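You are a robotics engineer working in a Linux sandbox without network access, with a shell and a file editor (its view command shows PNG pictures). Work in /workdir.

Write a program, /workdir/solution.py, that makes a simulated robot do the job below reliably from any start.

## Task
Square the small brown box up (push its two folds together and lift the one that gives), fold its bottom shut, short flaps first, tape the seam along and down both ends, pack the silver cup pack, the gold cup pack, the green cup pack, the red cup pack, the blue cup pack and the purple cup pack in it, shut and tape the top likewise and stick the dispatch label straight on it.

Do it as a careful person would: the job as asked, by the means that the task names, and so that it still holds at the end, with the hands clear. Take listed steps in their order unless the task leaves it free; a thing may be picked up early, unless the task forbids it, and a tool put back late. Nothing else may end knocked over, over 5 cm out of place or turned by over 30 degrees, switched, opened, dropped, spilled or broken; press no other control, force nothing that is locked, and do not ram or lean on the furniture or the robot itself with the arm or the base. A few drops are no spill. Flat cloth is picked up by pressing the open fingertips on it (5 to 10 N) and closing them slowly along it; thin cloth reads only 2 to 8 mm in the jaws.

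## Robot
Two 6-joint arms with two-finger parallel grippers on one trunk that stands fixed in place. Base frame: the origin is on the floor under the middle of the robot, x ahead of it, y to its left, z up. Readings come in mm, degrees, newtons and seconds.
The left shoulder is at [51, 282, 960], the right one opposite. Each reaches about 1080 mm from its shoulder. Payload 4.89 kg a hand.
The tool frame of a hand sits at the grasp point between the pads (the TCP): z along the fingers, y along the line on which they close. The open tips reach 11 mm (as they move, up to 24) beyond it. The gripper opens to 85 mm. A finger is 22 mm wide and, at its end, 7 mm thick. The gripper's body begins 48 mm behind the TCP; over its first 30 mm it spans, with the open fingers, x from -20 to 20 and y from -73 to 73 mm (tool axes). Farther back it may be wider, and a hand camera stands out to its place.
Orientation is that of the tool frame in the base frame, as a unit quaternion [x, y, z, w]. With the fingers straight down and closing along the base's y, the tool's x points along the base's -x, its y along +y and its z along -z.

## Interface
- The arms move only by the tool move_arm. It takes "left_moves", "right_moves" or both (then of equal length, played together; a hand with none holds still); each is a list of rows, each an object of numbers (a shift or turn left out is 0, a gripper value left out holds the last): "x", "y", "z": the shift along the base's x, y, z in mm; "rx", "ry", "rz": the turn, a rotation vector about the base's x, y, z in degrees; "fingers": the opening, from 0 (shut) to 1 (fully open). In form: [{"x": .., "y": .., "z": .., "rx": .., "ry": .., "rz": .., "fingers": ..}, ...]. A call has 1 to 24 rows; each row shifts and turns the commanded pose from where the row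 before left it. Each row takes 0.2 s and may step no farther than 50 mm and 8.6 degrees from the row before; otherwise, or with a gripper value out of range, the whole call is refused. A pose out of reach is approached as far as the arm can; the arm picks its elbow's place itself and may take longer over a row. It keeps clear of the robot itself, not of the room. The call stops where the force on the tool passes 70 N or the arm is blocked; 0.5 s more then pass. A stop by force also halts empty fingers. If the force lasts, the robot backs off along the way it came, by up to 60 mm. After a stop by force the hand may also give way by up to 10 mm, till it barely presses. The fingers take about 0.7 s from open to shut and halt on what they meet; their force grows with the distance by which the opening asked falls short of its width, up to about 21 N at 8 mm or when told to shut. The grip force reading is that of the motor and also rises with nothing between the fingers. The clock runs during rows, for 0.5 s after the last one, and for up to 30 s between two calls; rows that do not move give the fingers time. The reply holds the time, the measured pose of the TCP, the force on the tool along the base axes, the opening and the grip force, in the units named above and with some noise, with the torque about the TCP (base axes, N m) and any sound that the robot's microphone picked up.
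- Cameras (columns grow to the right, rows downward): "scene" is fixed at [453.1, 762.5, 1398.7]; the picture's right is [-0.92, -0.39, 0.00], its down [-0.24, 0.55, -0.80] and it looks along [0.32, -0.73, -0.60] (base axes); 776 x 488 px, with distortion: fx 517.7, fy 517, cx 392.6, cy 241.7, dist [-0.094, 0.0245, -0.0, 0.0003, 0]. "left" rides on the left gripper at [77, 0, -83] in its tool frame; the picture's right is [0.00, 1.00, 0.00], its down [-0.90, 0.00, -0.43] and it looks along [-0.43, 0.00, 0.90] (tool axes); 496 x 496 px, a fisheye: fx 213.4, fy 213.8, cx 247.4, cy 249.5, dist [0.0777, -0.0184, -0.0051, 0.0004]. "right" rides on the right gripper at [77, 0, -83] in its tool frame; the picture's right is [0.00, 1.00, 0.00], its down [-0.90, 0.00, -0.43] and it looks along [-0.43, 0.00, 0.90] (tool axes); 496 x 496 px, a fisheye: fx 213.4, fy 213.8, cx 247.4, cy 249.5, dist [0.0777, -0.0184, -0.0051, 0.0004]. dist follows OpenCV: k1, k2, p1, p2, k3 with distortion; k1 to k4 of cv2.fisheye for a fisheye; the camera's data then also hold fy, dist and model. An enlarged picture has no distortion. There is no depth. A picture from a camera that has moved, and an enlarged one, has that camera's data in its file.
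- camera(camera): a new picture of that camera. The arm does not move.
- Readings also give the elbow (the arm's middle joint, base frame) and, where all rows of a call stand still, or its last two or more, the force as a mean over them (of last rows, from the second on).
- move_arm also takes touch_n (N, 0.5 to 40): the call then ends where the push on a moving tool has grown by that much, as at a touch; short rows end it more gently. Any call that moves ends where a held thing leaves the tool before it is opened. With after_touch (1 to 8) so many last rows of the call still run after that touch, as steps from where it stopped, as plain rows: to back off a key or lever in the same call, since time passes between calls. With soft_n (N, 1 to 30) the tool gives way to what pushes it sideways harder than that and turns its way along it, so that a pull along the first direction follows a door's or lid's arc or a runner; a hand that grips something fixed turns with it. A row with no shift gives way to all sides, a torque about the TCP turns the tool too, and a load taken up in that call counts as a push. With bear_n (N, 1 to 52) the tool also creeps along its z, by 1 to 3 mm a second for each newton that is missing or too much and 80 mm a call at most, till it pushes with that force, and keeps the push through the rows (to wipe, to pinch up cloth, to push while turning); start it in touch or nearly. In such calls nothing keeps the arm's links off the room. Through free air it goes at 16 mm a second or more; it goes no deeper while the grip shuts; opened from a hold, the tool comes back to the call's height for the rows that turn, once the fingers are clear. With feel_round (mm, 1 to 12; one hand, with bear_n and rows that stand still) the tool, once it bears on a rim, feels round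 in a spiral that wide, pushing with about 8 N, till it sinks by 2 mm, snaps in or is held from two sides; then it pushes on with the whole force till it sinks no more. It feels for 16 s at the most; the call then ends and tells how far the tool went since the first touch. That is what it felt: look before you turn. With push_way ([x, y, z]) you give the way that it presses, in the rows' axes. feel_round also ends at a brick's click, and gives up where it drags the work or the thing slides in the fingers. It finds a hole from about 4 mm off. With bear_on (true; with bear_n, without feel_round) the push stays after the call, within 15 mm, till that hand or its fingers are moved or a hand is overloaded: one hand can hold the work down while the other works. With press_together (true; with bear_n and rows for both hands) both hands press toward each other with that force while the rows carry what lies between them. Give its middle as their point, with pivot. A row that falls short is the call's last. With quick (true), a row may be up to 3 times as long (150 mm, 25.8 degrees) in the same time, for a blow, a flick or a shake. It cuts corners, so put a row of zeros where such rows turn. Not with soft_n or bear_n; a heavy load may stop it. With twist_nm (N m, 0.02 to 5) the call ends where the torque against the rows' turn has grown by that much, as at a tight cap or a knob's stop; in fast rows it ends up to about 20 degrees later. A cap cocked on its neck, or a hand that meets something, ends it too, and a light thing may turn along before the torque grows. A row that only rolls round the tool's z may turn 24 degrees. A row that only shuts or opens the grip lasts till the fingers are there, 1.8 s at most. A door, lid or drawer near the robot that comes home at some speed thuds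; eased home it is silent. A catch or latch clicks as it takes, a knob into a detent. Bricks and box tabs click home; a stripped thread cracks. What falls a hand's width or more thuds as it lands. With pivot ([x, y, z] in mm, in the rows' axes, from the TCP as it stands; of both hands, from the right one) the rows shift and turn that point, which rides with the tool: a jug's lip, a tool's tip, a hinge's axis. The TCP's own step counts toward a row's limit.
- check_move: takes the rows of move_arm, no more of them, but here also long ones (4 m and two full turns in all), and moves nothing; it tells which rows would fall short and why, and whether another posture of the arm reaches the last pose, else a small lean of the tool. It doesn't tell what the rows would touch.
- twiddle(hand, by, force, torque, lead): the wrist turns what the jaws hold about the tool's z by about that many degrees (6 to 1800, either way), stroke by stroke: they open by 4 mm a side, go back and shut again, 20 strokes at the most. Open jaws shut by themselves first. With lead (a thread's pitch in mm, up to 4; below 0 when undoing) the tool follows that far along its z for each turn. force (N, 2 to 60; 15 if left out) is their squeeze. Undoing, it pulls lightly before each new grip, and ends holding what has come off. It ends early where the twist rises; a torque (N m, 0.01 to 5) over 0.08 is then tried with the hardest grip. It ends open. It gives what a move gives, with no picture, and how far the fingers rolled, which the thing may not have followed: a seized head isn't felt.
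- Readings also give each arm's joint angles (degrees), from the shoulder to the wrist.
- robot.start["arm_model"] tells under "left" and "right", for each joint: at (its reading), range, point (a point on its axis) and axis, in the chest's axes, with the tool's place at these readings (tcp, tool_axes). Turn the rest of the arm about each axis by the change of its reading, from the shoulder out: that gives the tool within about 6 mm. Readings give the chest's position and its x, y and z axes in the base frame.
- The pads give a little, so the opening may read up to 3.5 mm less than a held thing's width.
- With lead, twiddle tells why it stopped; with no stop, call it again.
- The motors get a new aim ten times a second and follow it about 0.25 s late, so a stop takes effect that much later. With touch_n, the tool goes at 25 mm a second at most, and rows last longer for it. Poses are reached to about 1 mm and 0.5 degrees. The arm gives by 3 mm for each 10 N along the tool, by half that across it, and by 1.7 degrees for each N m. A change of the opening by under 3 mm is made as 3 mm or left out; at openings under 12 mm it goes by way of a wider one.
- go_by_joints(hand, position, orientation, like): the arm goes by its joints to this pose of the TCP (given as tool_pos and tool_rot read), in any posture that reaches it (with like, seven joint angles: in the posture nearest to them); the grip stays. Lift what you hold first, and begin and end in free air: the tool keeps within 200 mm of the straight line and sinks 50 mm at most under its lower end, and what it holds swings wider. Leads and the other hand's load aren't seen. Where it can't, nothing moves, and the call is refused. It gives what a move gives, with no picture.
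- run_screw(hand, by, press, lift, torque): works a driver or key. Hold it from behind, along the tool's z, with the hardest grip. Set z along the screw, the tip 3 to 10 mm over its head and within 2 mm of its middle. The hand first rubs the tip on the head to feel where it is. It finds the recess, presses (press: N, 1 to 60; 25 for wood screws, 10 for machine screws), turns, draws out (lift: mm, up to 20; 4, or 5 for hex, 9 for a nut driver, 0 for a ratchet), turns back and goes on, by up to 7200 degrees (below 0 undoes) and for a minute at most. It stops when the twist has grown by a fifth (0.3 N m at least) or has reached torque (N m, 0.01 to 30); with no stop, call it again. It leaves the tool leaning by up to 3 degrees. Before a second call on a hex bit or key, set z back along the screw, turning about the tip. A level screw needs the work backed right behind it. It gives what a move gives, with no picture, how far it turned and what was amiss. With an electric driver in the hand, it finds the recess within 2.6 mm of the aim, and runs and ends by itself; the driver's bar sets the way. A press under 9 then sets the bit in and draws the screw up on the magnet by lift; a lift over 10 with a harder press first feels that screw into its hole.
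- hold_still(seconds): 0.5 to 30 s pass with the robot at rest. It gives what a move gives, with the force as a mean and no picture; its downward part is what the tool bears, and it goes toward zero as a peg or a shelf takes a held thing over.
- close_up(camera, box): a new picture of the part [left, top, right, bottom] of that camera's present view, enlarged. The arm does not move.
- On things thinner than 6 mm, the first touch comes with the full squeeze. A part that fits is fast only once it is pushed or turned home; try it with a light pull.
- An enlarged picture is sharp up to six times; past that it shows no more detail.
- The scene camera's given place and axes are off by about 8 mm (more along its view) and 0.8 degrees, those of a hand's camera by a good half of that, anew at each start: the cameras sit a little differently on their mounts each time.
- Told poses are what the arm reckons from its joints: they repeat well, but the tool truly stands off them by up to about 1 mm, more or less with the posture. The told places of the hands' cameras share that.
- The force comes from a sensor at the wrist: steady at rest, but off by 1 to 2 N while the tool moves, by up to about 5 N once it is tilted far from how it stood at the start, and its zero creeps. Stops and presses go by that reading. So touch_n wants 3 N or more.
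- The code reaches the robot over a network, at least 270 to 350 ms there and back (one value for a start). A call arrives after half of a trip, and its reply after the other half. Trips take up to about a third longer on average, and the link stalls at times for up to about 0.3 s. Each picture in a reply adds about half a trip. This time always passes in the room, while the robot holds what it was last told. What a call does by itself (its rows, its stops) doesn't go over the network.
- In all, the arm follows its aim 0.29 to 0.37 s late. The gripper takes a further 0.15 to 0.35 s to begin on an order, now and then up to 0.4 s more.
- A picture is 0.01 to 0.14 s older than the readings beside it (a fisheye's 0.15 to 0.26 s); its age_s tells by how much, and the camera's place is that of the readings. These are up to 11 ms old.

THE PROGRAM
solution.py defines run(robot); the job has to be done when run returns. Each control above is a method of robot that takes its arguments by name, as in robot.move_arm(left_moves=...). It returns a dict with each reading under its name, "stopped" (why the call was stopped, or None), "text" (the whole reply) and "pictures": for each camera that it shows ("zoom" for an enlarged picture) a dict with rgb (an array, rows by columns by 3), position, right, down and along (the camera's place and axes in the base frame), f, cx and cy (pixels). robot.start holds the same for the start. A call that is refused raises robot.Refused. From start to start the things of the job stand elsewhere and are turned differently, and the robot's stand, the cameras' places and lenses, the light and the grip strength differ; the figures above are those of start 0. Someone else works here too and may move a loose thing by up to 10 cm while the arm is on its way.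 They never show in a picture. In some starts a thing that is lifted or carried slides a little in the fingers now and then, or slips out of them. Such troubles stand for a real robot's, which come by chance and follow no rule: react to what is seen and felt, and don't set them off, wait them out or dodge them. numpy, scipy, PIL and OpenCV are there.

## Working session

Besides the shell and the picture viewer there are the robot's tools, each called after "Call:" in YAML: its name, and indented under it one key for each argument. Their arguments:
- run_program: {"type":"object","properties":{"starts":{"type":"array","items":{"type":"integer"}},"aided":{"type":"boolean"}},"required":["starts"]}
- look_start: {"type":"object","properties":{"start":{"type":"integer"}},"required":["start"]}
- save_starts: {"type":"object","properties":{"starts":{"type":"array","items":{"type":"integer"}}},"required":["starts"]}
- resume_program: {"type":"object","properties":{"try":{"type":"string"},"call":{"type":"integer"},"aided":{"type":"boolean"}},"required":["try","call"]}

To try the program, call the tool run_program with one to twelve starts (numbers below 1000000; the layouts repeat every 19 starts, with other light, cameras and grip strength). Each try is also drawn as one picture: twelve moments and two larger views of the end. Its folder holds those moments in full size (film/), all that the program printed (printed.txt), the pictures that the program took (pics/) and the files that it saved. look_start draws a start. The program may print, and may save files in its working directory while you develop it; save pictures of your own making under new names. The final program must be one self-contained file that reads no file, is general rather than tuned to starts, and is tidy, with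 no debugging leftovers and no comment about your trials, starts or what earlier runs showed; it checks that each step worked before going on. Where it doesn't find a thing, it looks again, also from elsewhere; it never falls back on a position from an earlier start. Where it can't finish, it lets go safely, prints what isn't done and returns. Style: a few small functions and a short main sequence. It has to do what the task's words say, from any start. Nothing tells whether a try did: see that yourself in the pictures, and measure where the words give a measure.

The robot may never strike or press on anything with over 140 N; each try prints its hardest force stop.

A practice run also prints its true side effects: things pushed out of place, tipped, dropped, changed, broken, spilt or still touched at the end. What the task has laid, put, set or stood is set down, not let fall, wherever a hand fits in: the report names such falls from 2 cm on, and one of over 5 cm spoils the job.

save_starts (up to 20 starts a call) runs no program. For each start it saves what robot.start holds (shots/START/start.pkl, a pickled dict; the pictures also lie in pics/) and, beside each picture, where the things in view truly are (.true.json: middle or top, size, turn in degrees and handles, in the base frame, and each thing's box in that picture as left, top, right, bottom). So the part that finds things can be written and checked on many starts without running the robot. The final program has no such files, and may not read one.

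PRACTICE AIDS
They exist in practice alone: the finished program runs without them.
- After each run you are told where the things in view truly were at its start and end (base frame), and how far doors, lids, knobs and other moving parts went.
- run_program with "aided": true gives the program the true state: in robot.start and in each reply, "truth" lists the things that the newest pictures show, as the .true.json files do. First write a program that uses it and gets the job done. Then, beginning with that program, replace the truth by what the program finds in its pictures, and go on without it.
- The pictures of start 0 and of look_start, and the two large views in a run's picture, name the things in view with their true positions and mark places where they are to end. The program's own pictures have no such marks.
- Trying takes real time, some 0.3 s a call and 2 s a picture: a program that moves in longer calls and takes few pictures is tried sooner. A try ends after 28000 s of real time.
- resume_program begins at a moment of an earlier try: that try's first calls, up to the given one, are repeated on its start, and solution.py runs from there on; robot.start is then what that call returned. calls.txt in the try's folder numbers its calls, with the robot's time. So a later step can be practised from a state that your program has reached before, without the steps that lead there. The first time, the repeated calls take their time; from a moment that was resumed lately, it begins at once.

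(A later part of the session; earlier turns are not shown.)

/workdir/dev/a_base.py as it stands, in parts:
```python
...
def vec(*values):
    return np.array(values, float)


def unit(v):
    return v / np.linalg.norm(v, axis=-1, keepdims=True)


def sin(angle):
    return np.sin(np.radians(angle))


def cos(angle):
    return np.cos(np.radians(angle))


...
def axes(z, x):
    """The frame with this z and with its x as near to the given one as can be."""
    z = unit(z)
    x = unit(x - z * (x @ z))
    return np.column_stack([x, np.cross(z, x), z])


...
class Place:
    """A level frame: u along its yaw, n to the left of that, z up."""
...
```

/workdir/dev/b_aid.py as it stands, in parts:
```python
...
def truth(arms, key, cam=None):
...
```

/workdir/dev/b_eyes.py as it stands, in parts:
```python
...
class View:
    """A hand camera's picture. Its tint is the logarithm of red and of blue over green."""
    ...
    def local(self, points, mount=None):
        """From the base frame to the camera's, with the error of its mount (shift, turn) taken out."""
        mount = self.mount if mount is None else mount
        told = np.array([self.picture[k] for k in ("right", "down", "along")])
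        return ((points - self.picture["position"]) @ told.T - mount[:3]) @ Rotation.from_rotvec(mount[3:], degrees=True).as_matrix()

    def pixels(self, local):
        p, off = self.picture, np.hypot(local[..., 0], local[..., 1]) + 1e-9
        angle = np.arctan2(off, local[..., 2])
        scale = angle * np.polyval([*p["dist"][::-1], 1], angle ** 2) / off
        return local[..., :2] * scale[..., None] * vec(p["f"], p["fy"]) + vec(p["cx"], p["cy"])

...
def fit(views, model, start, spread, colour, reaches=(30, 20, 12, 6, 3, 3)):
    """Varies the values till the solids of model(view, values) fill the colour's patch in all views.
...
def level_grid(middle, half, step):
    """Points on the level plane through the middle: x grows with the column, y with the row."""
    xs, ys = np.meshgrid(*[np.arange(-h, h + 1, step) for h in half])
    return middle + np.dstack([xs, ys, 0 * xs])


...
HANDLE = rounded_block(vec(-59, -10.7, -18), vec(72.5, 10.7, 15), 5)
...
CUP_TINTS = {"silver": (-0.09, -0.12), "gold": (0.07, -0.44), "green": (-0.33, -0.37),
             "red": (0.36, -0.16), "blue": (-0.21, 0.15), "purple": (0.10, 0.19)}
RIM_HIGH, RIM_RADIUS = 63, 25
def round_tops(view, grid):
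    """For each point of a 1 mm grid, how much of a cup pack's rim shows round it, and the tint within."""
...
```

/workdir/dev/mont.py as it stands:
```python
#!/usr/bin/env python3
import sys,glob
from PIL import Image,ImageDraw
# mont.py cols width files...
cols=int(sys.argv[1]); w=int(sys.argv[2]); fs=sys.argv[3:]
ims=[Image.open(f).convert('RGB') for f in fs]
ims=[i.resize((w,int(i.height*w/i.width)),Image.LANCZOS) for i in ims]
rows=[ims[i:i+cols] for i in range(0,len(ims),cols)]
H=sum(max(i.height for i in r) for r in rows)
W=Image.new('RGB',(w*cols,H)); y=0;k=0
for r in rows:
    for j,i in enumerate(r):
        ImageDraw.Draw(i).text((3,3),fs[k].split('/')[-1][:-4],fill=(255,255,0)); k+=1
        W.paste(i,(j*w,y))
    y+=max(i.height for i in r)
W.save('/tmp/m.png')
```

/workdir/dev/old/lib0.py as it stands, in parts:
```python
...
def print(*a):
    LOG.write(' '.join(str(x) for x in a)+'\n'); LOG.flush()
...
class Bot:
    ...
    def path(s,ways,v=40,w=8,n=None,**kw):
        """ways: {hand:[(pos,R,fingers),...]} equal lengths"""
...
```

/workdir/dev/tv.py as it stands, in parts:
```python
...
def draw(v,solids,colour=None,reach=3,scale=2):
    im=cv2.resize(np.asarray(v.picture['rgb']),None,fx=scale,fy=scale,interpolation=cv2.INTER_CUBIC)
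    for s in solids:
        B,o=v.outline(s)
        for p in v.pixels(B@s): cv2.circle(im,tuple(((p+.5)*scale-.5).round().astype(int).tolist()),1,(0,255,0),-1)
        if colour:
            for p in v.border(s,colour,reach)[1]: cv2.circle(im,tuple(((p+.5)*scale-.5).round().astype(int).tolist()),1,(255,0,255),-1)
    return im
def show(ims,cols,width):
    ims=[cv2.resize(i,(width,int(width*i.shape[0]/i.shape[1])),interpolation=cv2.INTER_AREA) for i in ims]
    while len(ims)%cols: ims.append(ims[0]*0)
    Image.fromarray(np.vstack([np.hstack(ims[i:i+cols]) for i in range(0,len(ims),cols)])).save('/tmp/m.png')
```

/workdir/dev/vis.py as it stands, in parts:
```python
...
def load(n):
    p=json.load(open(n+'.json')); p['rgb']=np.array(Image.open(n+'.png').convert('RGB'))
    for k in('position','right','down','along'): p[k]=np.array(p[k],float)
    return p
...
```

View /workdir/runs/037_start38/film.png

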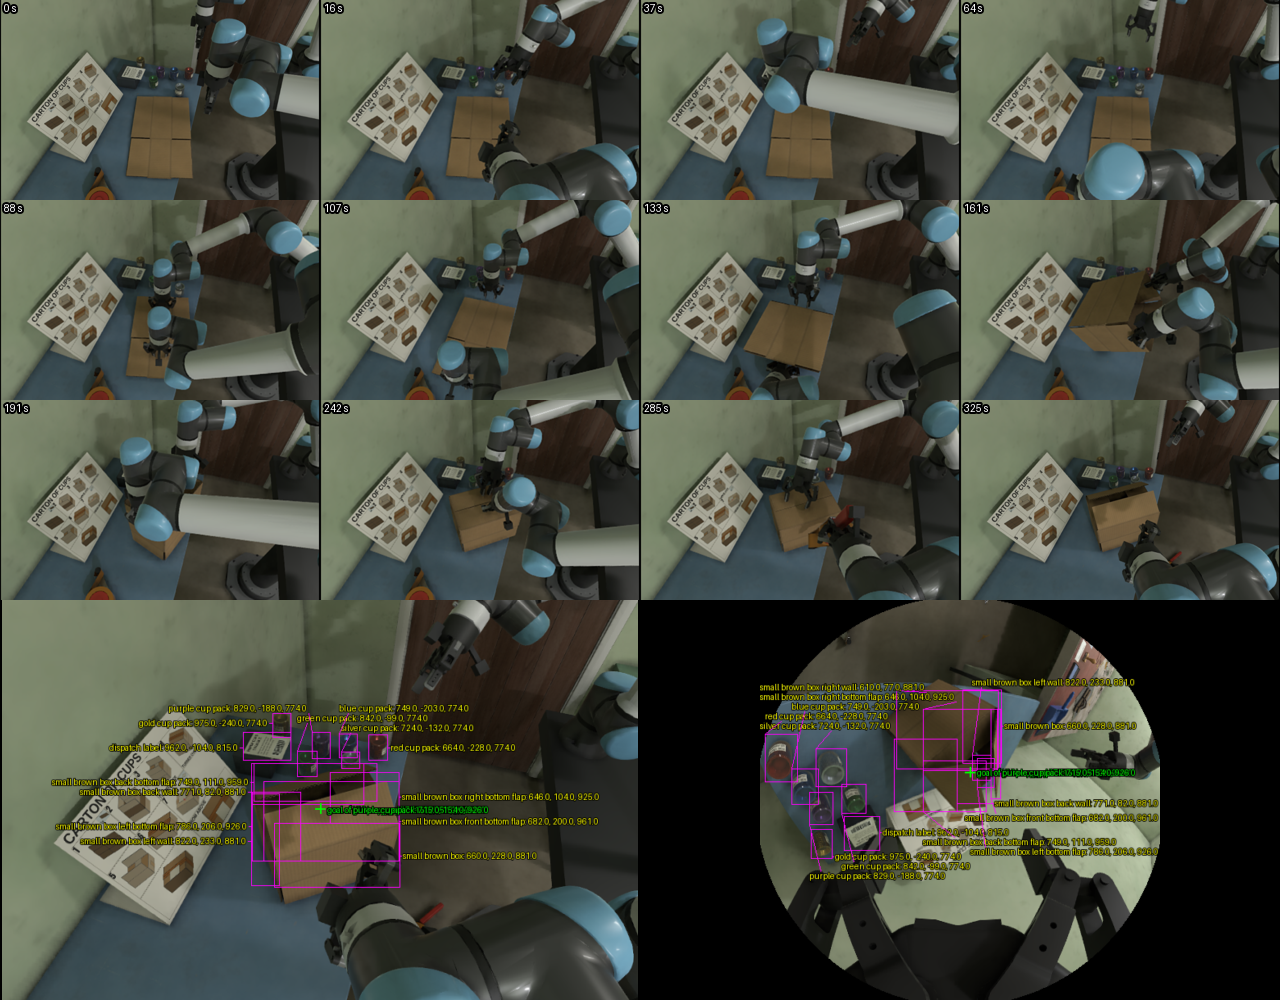

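```bash
cd /workdir/runs; ls 037_start38 037_start38/pics | head -70; sed -n 118,130p 037_start38/calls.txt | cut -c1-300; python3 /workdir/dev/mont.py 4 400 037_start20/pics/{122,127,154,160}_left.png 037_start38/pics/{119,122,127}_left.png 037_start42/pics/044_left.png
```

```text
037_start38:
calls.txt
film
film.png
log.txt
pics
printed.txt
solution.py
state0.pkl
state1.pkl
state2.pkl
state3.pkl

037_start38/pics:
000_left.json
000_left.png
000_right.json
000_right.png
000_scene.json
000_scene.png
005_right.json
005_right.png
009_right.json
009_right.png
013_right.json
013_right.png
018_left.json
018_left.png
022_left.json
022_left.png
026_left.json
026_left.png
031_left.json
031_left.png
035_right.json
035_right.png
039_right.json
039_right.png
042_right.json
042_right.png
046_right.json
046_right.png
051_left.json
051_left.png
055_left.json
055_left.png
056_right.json
056_right.png
068_left.json
068_left.png
087_left.json
087_left.png
088_right.json
088_right.png
107_left.json
107_left.png
108_right.json
108_right.png
120_left.json
120_left.png
121_right.json
121_right.png
143_left.json
143_left.png
146_left.json
146_left.png
150_left.json
150_left.png
153_left.json
153_left.png
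118 268.7 s hold_still
119 269.1 s camera
120 271.8 s move_arm
121 273.8 s move_arm
122 274.2 s camera
123 276.3 s move_arm
124 279.8 s move_arm
125 285.4 s move_arm
126 290.8 s move_arm
127 291.1 s camera
128 292.8 s move_arm
129 294.2 s hold_still
130 296.2 s move_armTraceback (most recent call last):
  File "/workdir/dev/mont.py", line 6, in <module>
    ims=[Image.open(f).convert('RGB') for f in fs]
         ~~~~~~~~~~^^^
    fp = builtins.open(filename, "rb")
FileNotFoundError: [Errno 2] No such file or directory: '037_start20/pics/122_left.png'
```

```bash
cd /workdir/dev; cat > pic.py <<'E'
#!/usr/bin/env python3
"""pic.py RUN call... -> paths of the pictures of these calls"""
import sys,glob,os
def pics(run):
    d=glob.glob(f'/workdir/runs/{run}*')[0]
    calls=[int(l.split()[0]) for l in open(d+'/calls.txt') if l.split()[-1] in('camera','close_up')]
    fs=sorted((f for f in glob.glob(d+'/pics/*.png') if not os.path.basename(f).startswith('000')),key=lambda f:int(os.path.basename(f).split('_')[0]))
    return dict(zip(calls[-len(fs):],fs))
if __name__=='__main__':
    P=pics(sys.argv[1]); print(*([P[int(c)] for c in sys.argv[2:]] or [f'{k}:{os.path.basename(v)}' for k,v in P.items()]))
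E
chmod +x pic.py; ./pic.py 037_start38; ./mont.py 4 400 $(./pic.py 037_start20 122 127 154 160) $(./pic.py 037_start38 119 122 127) $(./pic.py 037_start42 43)
```

```text
4:005_right.png 7:009_right.png 10:013_right.png 14:018_left.png 17:022_left.png 20:026_left.png 24:031_left.png 27:035_right.png 30:039_right.png 33:042_right.png 36:046_right.png 40:051_left.png 43:055_left.png 44:056_right.png 53:068_left.png 67:087_left.png 68:088_right.png 83:107_left.png 84:108_right.png 94:120_left.png 95:121_right.png 113:143_left.png 116:146_left.png 119:150_left.png 122:153_left.png 127:159_left.png 143:176_scene.png
```

View /tmp/m.png

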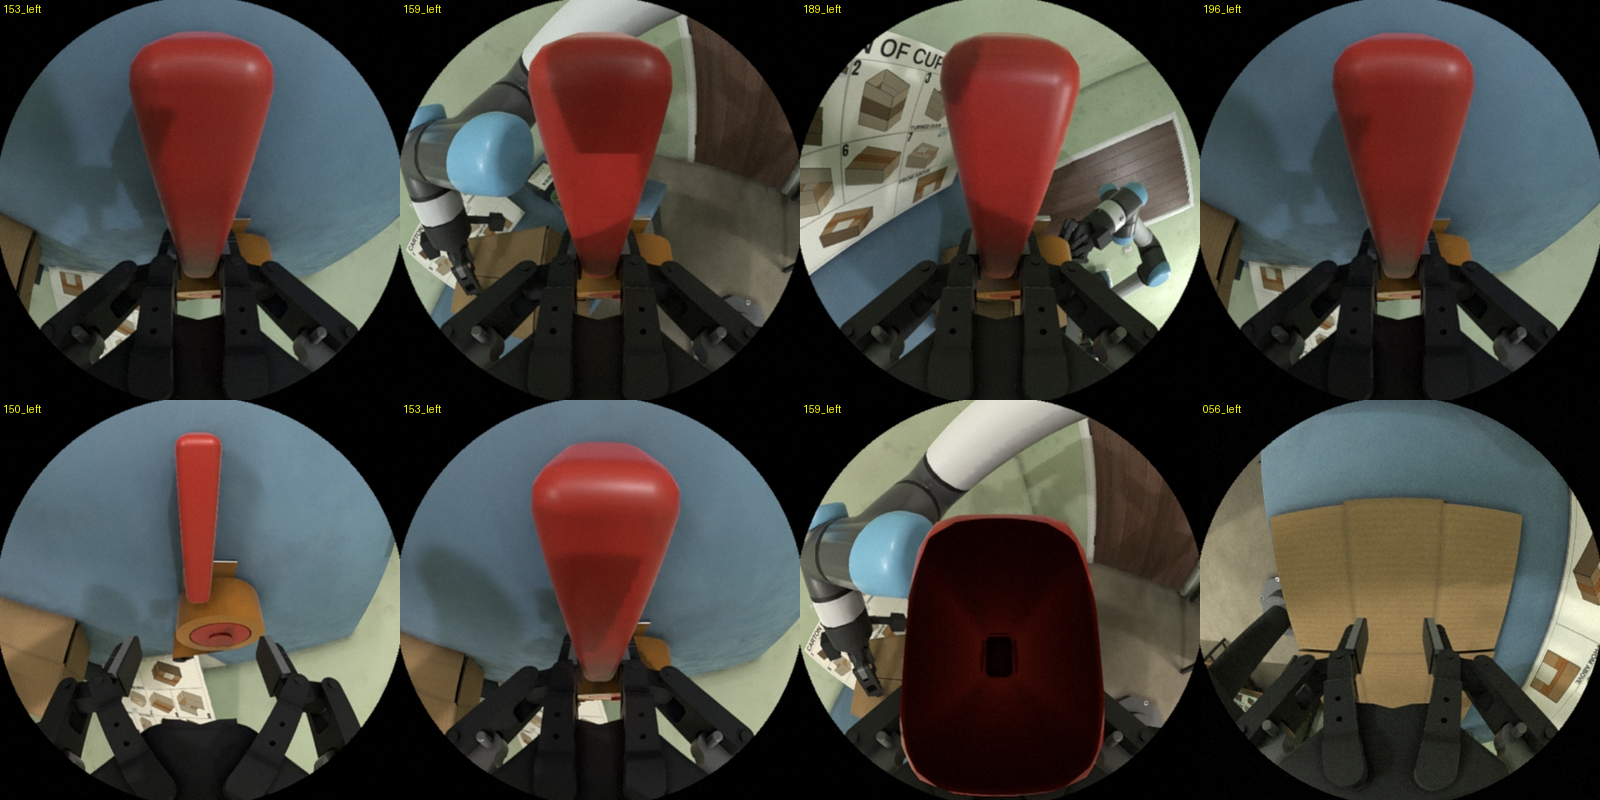

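```bash
cd /workdir/dev; ./mont.py 4 400 $(./pic.py 037_start20 204 221 239 257 190 193 243 246); python3 - <<'E'
import json
print(json.load(open('/workdir/runs/036_start38/truth.json'))['red tape gun'])
E
grep -n "STEP" -A0 /tmp/mock1/calls.txt; sed -n '/tape the bottom/,/turn the box/p' /tmp/mock1/calls.txt | cut -c1-150
```

```text
{'name': 'red tape gun', 'centre': [799.0, 570.0, 769.0], 'size': [307.0, 125.0, 58.0], 'yaw': -31.0, 'tilt': 0, 'foot_top_z': [740.0, 798.0], 'handles': [[710.0, 603.0, 769.0]]}
16:STEP square the box up
--
35:STEP stand it bottom up
--
56:STEP fold the bottom shut
--
71:STEP tape the bottom
--
104:STEP turn the box over
--
120:STEP pack the cup packs
--
193:STEP fold the top shut
--
221:STEP tape the top
--
254:STEP stick the label on
STEP tape the bottom
68 l p[ 690  560 1040] q[-27  12  98 128  83 -26] step7 s5=0.77 e98..105 clear 16 Rcam/box
69 l p[743 532 842] q[-27  33 109 167  73 -33] step7 s5=0.95 e101..109 clear 16 Rcam/box
70 l p[743 532 772] q[-27  41 109 175  73 -33] step1 s5=0.95 e109..109 clear 16 Rcam/box
71 l p[743 532 772] q[-27  41 109 175  73 -33] step0 s5=0.95 e109..109 clear 16 Rcam/box
72 l p[743 532 787] q[-27  39 109 173  73 -33] step0 s5=0.95 e109..109 clear 16 Rcam/box
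73 l p[731 536 941] q[-26  40  63  80  78 -21] step9 s5=0.96 e63..107 clear 16 Rcam/box
74 l p[ 550  335 1132] q[-33 -12 117  95  32  71] step8 s5=0.53 e64..117 clear 16 Rcam/box
75 l p[ 488   -4 1044] q[ 26  10 132 203  75 149] step10 s5=0.50 e120..132 clear 16 Rcam/box
76 l p[ 515   15 1044] q[ 21  11 131 202  71 147] step1 s5=0.95 e131..132 clear 16 Rcam/box
77 l p[ 512   14 1114] q[ 22   2 127 189  71 147] step1 s5=0.95 e127..131 clear 16 Rcam/box
78 l p[ 532   28 1108] q[ 18   3 126 188  67 146] step1 s5=0.92 e125..126 clear 16 Rcam/box
79 l p[ 557   46 1113] q[ 14   3 124 184  63 146] step1 s5=0.89 e124..126 clear 16 Lf2/Rw2
80 r p[731  92 987] q[ 19  42  64 119  57 -68] step3 s5=0.84 e60..64 clear 15 Lf2/Rw2
81 r p[731  92 953] q[ 19  44  67 123  57 -68] step0 s5=0.84 e65..67 clear 55 Rpalm/box
82 l p[ 730  172 1125] q[ -7  17 100 148  34 144] step2 s5=0.57 e100..123 clear 55 Rpalm/box
83 l p[ 894  291 1091] q[-17  44  57  90  20 131] step4 s5=0.34 e57..98 clear 55 Rpalm/box
84 l p[ 933  319 1069] q[-18  54  40  72  18 125] step2 s5=0.31 e40..56 clear 55 Rpalm/box
85 l p[ 921  310 1053] q[-18  52  47  77  18 126] step2 s5=0.31 e41..47 clear 55 Rpalm/box
86 l p[ 921  310 1012] q[-18  54  50  82  18 126] step1 s5=0.31 e48..50 clear 55 Rpalm/box
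87 l p[ 889  288 1042] q[-16  44  66 108  23 133] step2 s5=0.31 e50..66 clear 55 Rpalm/box
88 l p[ 917  308 1014] q[-17  53  52  84  18 127] step2 s5=0.31 e51..65 clear 55 Rpalm/box
89 l p[ 888  286 1042] q[-16  43  67 109  23 133] step2 s5=0.32 e53..67 clear 55 Rpalm/box
90 l p[ 916  307 1014] q[-17  52  53  85  18 127] step2 s5=0.31 e52..66 clear 55 Rpalm/box
91 l p[ 886  285 1042] q[-16  43  67 109  23 133] step2 s5=0.32 e54..67 clear 55 Rpalm/box
92 l p[ 879  280 1159] q[-15  34  66 118  30 133] step3 s5=0.38 e56..66 clear 55 Rpalm/box
93 l p[ 552  364 1121] q[-37 -14 121 100  30  87] step6 s5=0.50 e72..121 clear 55 Rpalm/box
94 l p[686 493 986] q[-29  32  71  73  65  -1] step8 s5=0.51 e71..118 clear 55 Rpalm/box
95 l p[743 532 787] q[-27  39 109 173  73 -33] step9 s5=0.92 e63..109 clear 55 Rpalm/box
96 l p[743 532 771] q[-27  41 109 175  73 -33] step0 s5=0.95 e109..109 clear 52 Lcam/table
97 l p[743 532 771] q[-27  41 109 175  73 -33] step0 s5=0.95 e109..109 clear 52 Lcam/table
98 l p[689 542 866] q[-30  25 117 166  71 -36] step5 s5=0.95 e112..117 clear 55 Rpalm/box
99 l p[ 600  400 1100] q[-33  -1 106  97  44 -41] step5 s5=0.70 e106..116 r p[ 570  -90 1100] q[  4   1 118 151  49   9] step8 s5=0.74 e60..118 clear 
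STEP turn the box over
```

View /tmp/m.png

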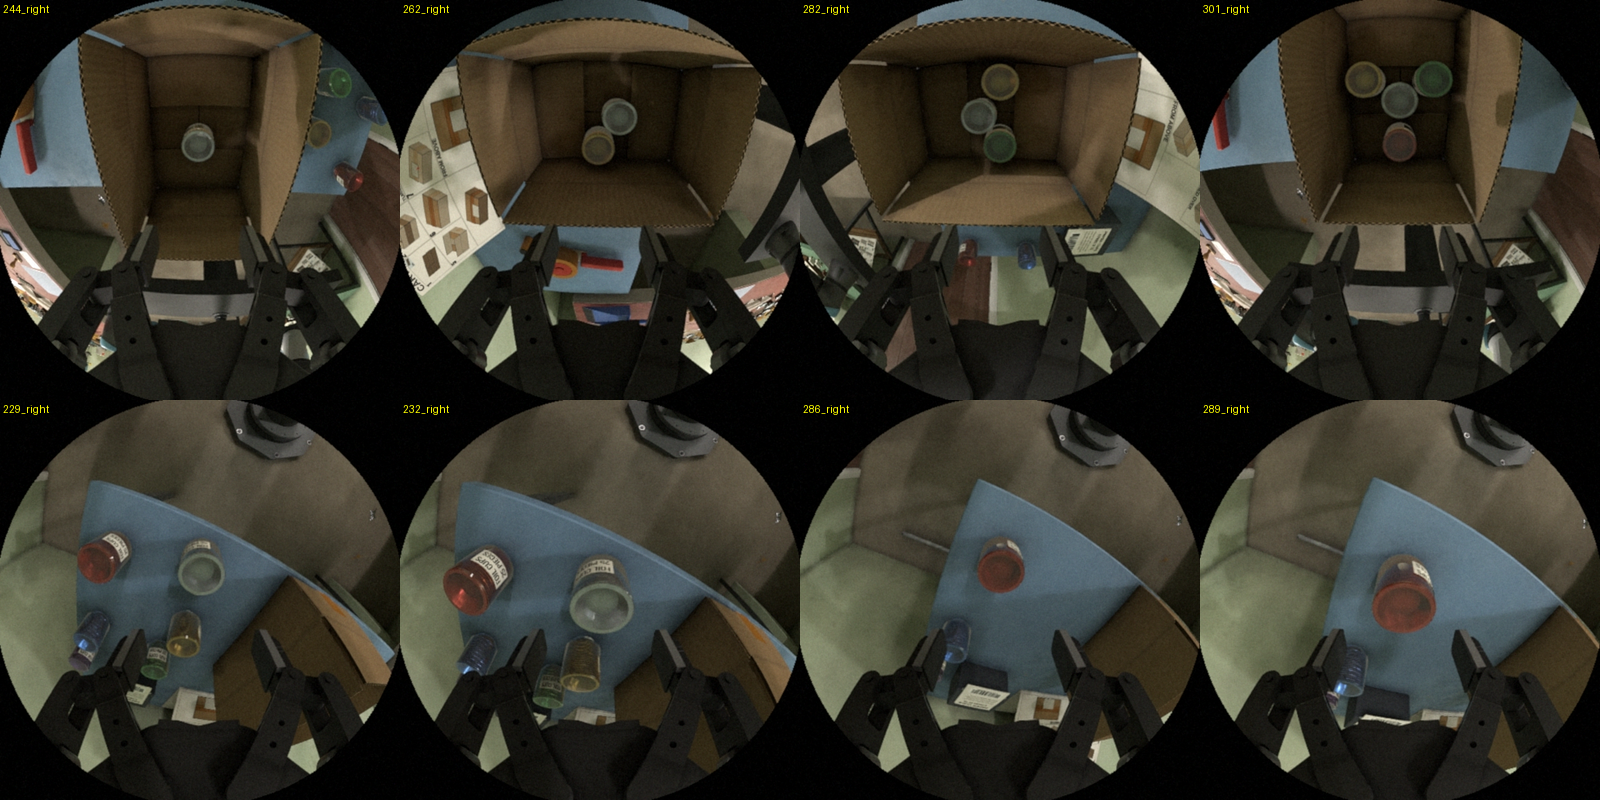

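```bash
cd /workdir/dev
cat vis.py | head -50; cat > /tmp/o.py <<'E'
import sys; sys.path.insert(0,'/workdir/dev')
from tv import *; from pic import pics
ims=[]
for run,c,g in (('037_start38',116,(710,603,-31)),('037_start20',116,(694,541,-10))):
    v=View(vis.load(pics(run)[c][:-4]),'left',np.zeros(6),np.zeros(2)); P=Place(g[0],g[1],0,g[2])
    for z in (742,795):
        us,ns=np.meshgrid(np.arange(-80,280,.5),np.arange(110,-80,-.5))
        pts=P.origin+np.dstack([us,ns,0*us+z])@P.R.T
        im=cv2.remap(np.asarray(v.picture['rgb']),v.pixels(v.local(pts)).astype(np.float32),None,cv2.INTER_CUBIC)
        im=np.clip(im*1.6,0,255).astype(np.uint8)
        for u in range(-50,280,50): im[::6,int((u+80)*2)]=255
        for n in (-50,0,50,100): im[int((110-n)*2),::6]=255
        ims.append(im)
show(ims,2,720)
E
./py /tmp/o.py
```

```text
import numpy as np,json,cv2
from PIL import Image
def load(n):
    p=json.load(open(n+'.json')); p['rgb']=np.array(Image.open(n+'.png').convert('RGB'))
    for k in('position','right','down','along'): p[k]=np.array(p[k],float)
    return p
def axes(p): return np.array([p['right'],p['down'],p['along']])
def project(p,X):
    X=np.asarray(X,float); c=(X-p['position'])@axes(p).T
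    m=p.get('model'); r=np.hypot(c[...,0],c[...,1])+1e-9
    if m=='fisheye':
        t=np.arctan2(r,c[...,2]); k=p['dist']; s=t*(1+k[0]*t**2+k[1]*t**4+k[2]*t**6+k[3]*t**8)/r
    elif m=='radial':
        q=(r/c[...,2])**2; k=p['dist']; s=(1+k[0]*q+k[1]*q*q)/c[...,2]
    else: s=1/c[...,2]
    return np.stack([p['cx']+p['f']*s*c[...,0],p['cy']+p.get('fy',p['f'])*s*c[...,1]],-1)
def ray(p,uv):
    uv=np.asarray(uv,float); x=(uv[...,0]-p['cx'])/p['f']; y=(uv[...,1]-p['cy'])/p.get('fy',p['f']); m=p.get('model'); r=np.hypot(x,y)+1e-9
    if m=='fisheye':
        k=p['dist']; t=r.copy()
        for _ in range(12): t=r/(1+k[0]*t**2+k[1]*t**4+k[2]*t**6+k[3]*t**8)
        d=np.stack([x/r*np.sin(t),y/r*np.sin(t),np.cos(t)],-1)
    else:
        s=np.ones_like(r)
        if m=='radial':
            k=p['dist']
            for _ in range(12): q=(r*s)**2; s=1/(1+k[0]*q+k[1]*q*q)
        d=np.stack([x*s,y*s,np.ones_like(x)],-1)
    return d@axes(p)
def onz(p,uv,z):
    d=ray(p,uv); return p['position']+d*((z-p['position'][2])/d[...,2])[...,None]
def tri(obs):
    Aa=np.zeros((3,3));b=np.zeros(3)
    for p,uv in obs:
        d=ray(p,uv); d/=np.linalg.norm(d); Mm=np.eye(3)-np.outer(d,d); Aa+=Mm; b+=Mm@p['position']
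    return np.linalg.solve(Aa,b)
def ortho(p,x0,x1,y0,y1,z,s=2,grid=50):
    """top view, up=+x, left=+y"""
    xs=np.arange(x1,x0,-1/s); ys=np.arange(y1,y0,-1/s)
    X=np.stack([*np.meshgrid(xs,ys,indexing='ij'),np.full((len(xs),len(ys)),z)],-1)
    uv=project(p,X).astype(np.float32); im=cv2.remap(p['rgb'],uv[...,0],uv[...,1],cv2.INTER_CUBIC)
    if grid:
        o=im.copy()
        for x in range(int(np.ceil(x0/grid))*grid,int(x1),grid): r=int((x1-x)*s); cv2.line(o,(0,r),(9999,r),(255,255,255)); cv2.putText(im,str(x),(0,r),0,.4,(255,255,0))
        for y in range(int(np.ceil(y0/grid))*grid,int(y1),grid): c=int((y1-y)*s); cv2.line(o,(c,0),(c,9999),(255,255,255)); cv2.putText(im,str(y),(c,12),0,.4,(255,255,0))
        im=cv2.addWeighted(im,.8,o,.2,0)
    return im
```

View /tmp/m.png

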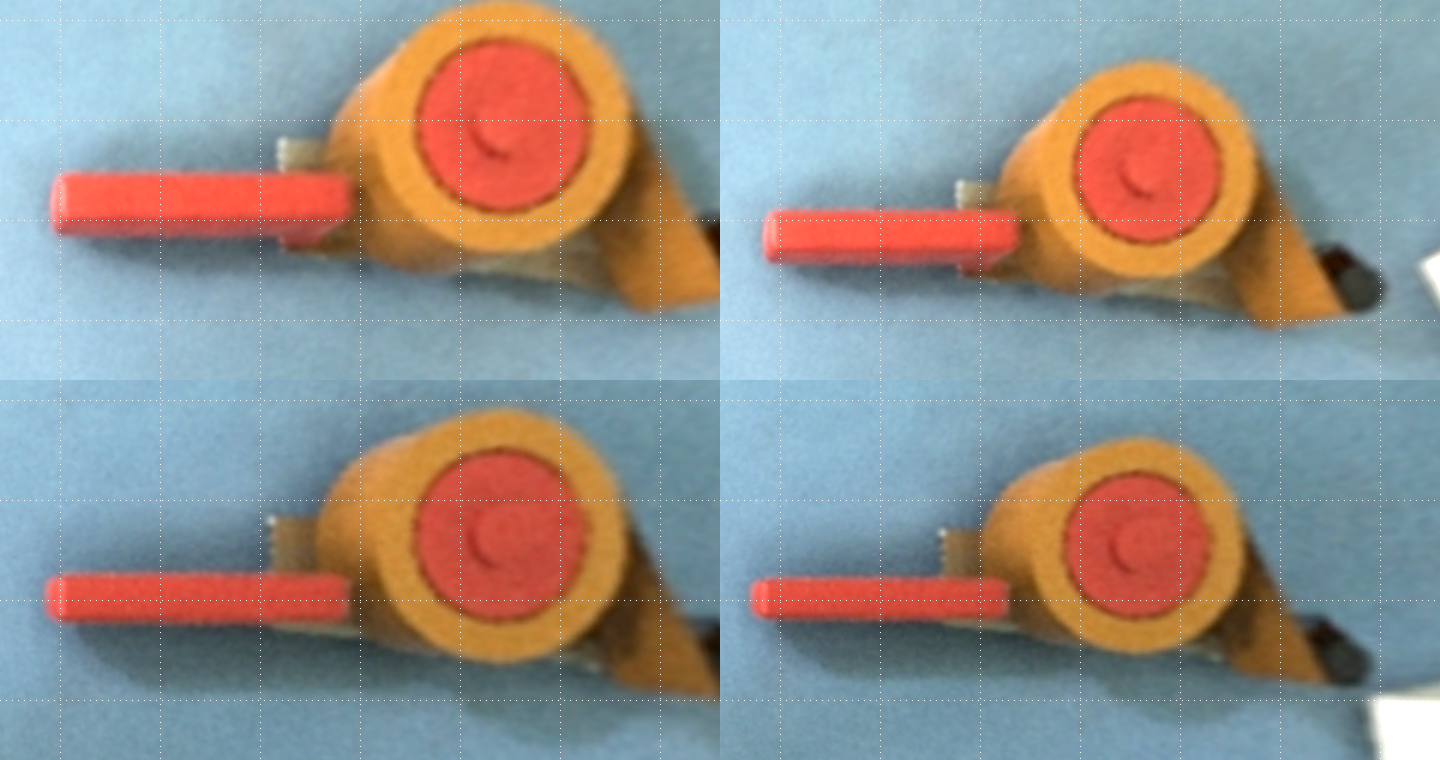

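```bash
cd /workdir/dev; cat >> tv.py <<'E'
from pic import pics
def log(*a): print(*a)
def PV(run,call,cal=True):
    import pickle,glob
    f=pics(run)[call]; side='left' if 'left' in f else 'right'; st=sorted(glob.glob(f.split('/pics')[0]+'/state*.pkl'))
    s=pickle.load(open(st[0],'rb')) if cal and st else None
    return View(vis.load(f[:-4]),side,s['mount'][side] if s else np.zeros(6),s['cast'][side] if s else np.zeros(2))
def tool_of(v):
    p=v.picture; C=np.array([p[k] for k in('right','down','along')]); T=np.array([[0,1,0],unit(vec(-.9,0,-.43)),unit(vec(-.43,0,.9))]); R=C.T@T
    return p['position']-R@vec(77,0,-83),R
E
cat > /tmp/o.py <<'E'
import sys; sys.path.insert(0,'/workdir/dev')
from tv import *
GRASP = (vec(50, 0, 3), axes(vec(cos(60), 0, -sin(60)), -X))
def slipped(q): return GRASP[0]+q[:3], Rotation.from_rotvec(q[3:],degrees=True).as_matrix()@GRASP[1]
ims=[]
for run,c in (('037_start20',122),('037_start20',127),('037_start20',154),('037_start20',160),('037_start38',122),('037_start38',127)):
    v=PV(run,c); p,R=tool_of(v)
    def model(v,q):
        h=slipped(q); return [v.local(p+(HANDLE-h[0])@h[1]@R.T)]
    t=time.time(); q,share=fit([v],model,[0]*6,(5,2,5,2,5,2),'red',(60,40,30,20,12,6,3,3)); print(run,c,q,round(share,2),round(time.time()-t,1))
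    ims.append(draw(v,model(v,q),'red',6,1))
show(ims,3,496)
for c,col,at in ((204,'silver',(695,130)),(221,'gold',(724,180)),(239,'green',(727,84)),(257,'red',(628,128)),(257,'red',(660,180)),(257,'red',(660,80)),(204,'red',(724,180))):
    v=PV('037_start20',c); grid=level_grid(vec(*at,746+RIM_HIGH),(40,40),1); rim,tint=round_tops(v,grid); i=np.unravel_index(rim.argmax(),rim.shape); print(c,col,grid[i],rim[i].round(2),(tint[i]*100).round(),CUP_TINTS[col])
E
./py /tmp/o.py
```

```text
037_start20 122 [-2.  -1.2  0.3  0.3 -0.3 -0.1] 0.74 0.2
037_start20 127 [-2.6 -0.4 -4.   0.2  2.6  0.3] 0.81 0.2
037_start20 154 [-2.6 -0.7 -2.9 -0.5  2.7  1.1] 0.75 0.1
037_start20 160 [-2.2 -1.3  0.3  0.2  0.1  0. ] 0.76 0.1
037_start38 122 [-1.9 -0.2  0.8 -0.5  0.2  0.6] 0.75 0.1
037_start38 127 [-0.   0.2 -0.9 -0.  -1.5 -0.3] 0.0 0.2
204 silver [694. 131. 809.] 0.99 [ -7. -14.] (-0.09, -0.12)
221 gold [724. 179. 809.] 0.99 [  5. -30.] (0.07, -0.44)
239 green [727.  84. 809.] 1.0 [-19. -29.] (-0.33, -0.37)
257 red [628. 128. 809.] 0.99 [ 16. -15.] (0.36, -0.16)
257 red [655. 174. 809.] 0.5 [ 17. -51.] (0.36, -0.16)
257 red [653.  81. 809.] 0.53 [ 15. -53.] (0.36, -0.16)
204 red [722. 173. 809.] 0.45 [ 21. -56.] (0.36, -0.16)
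```

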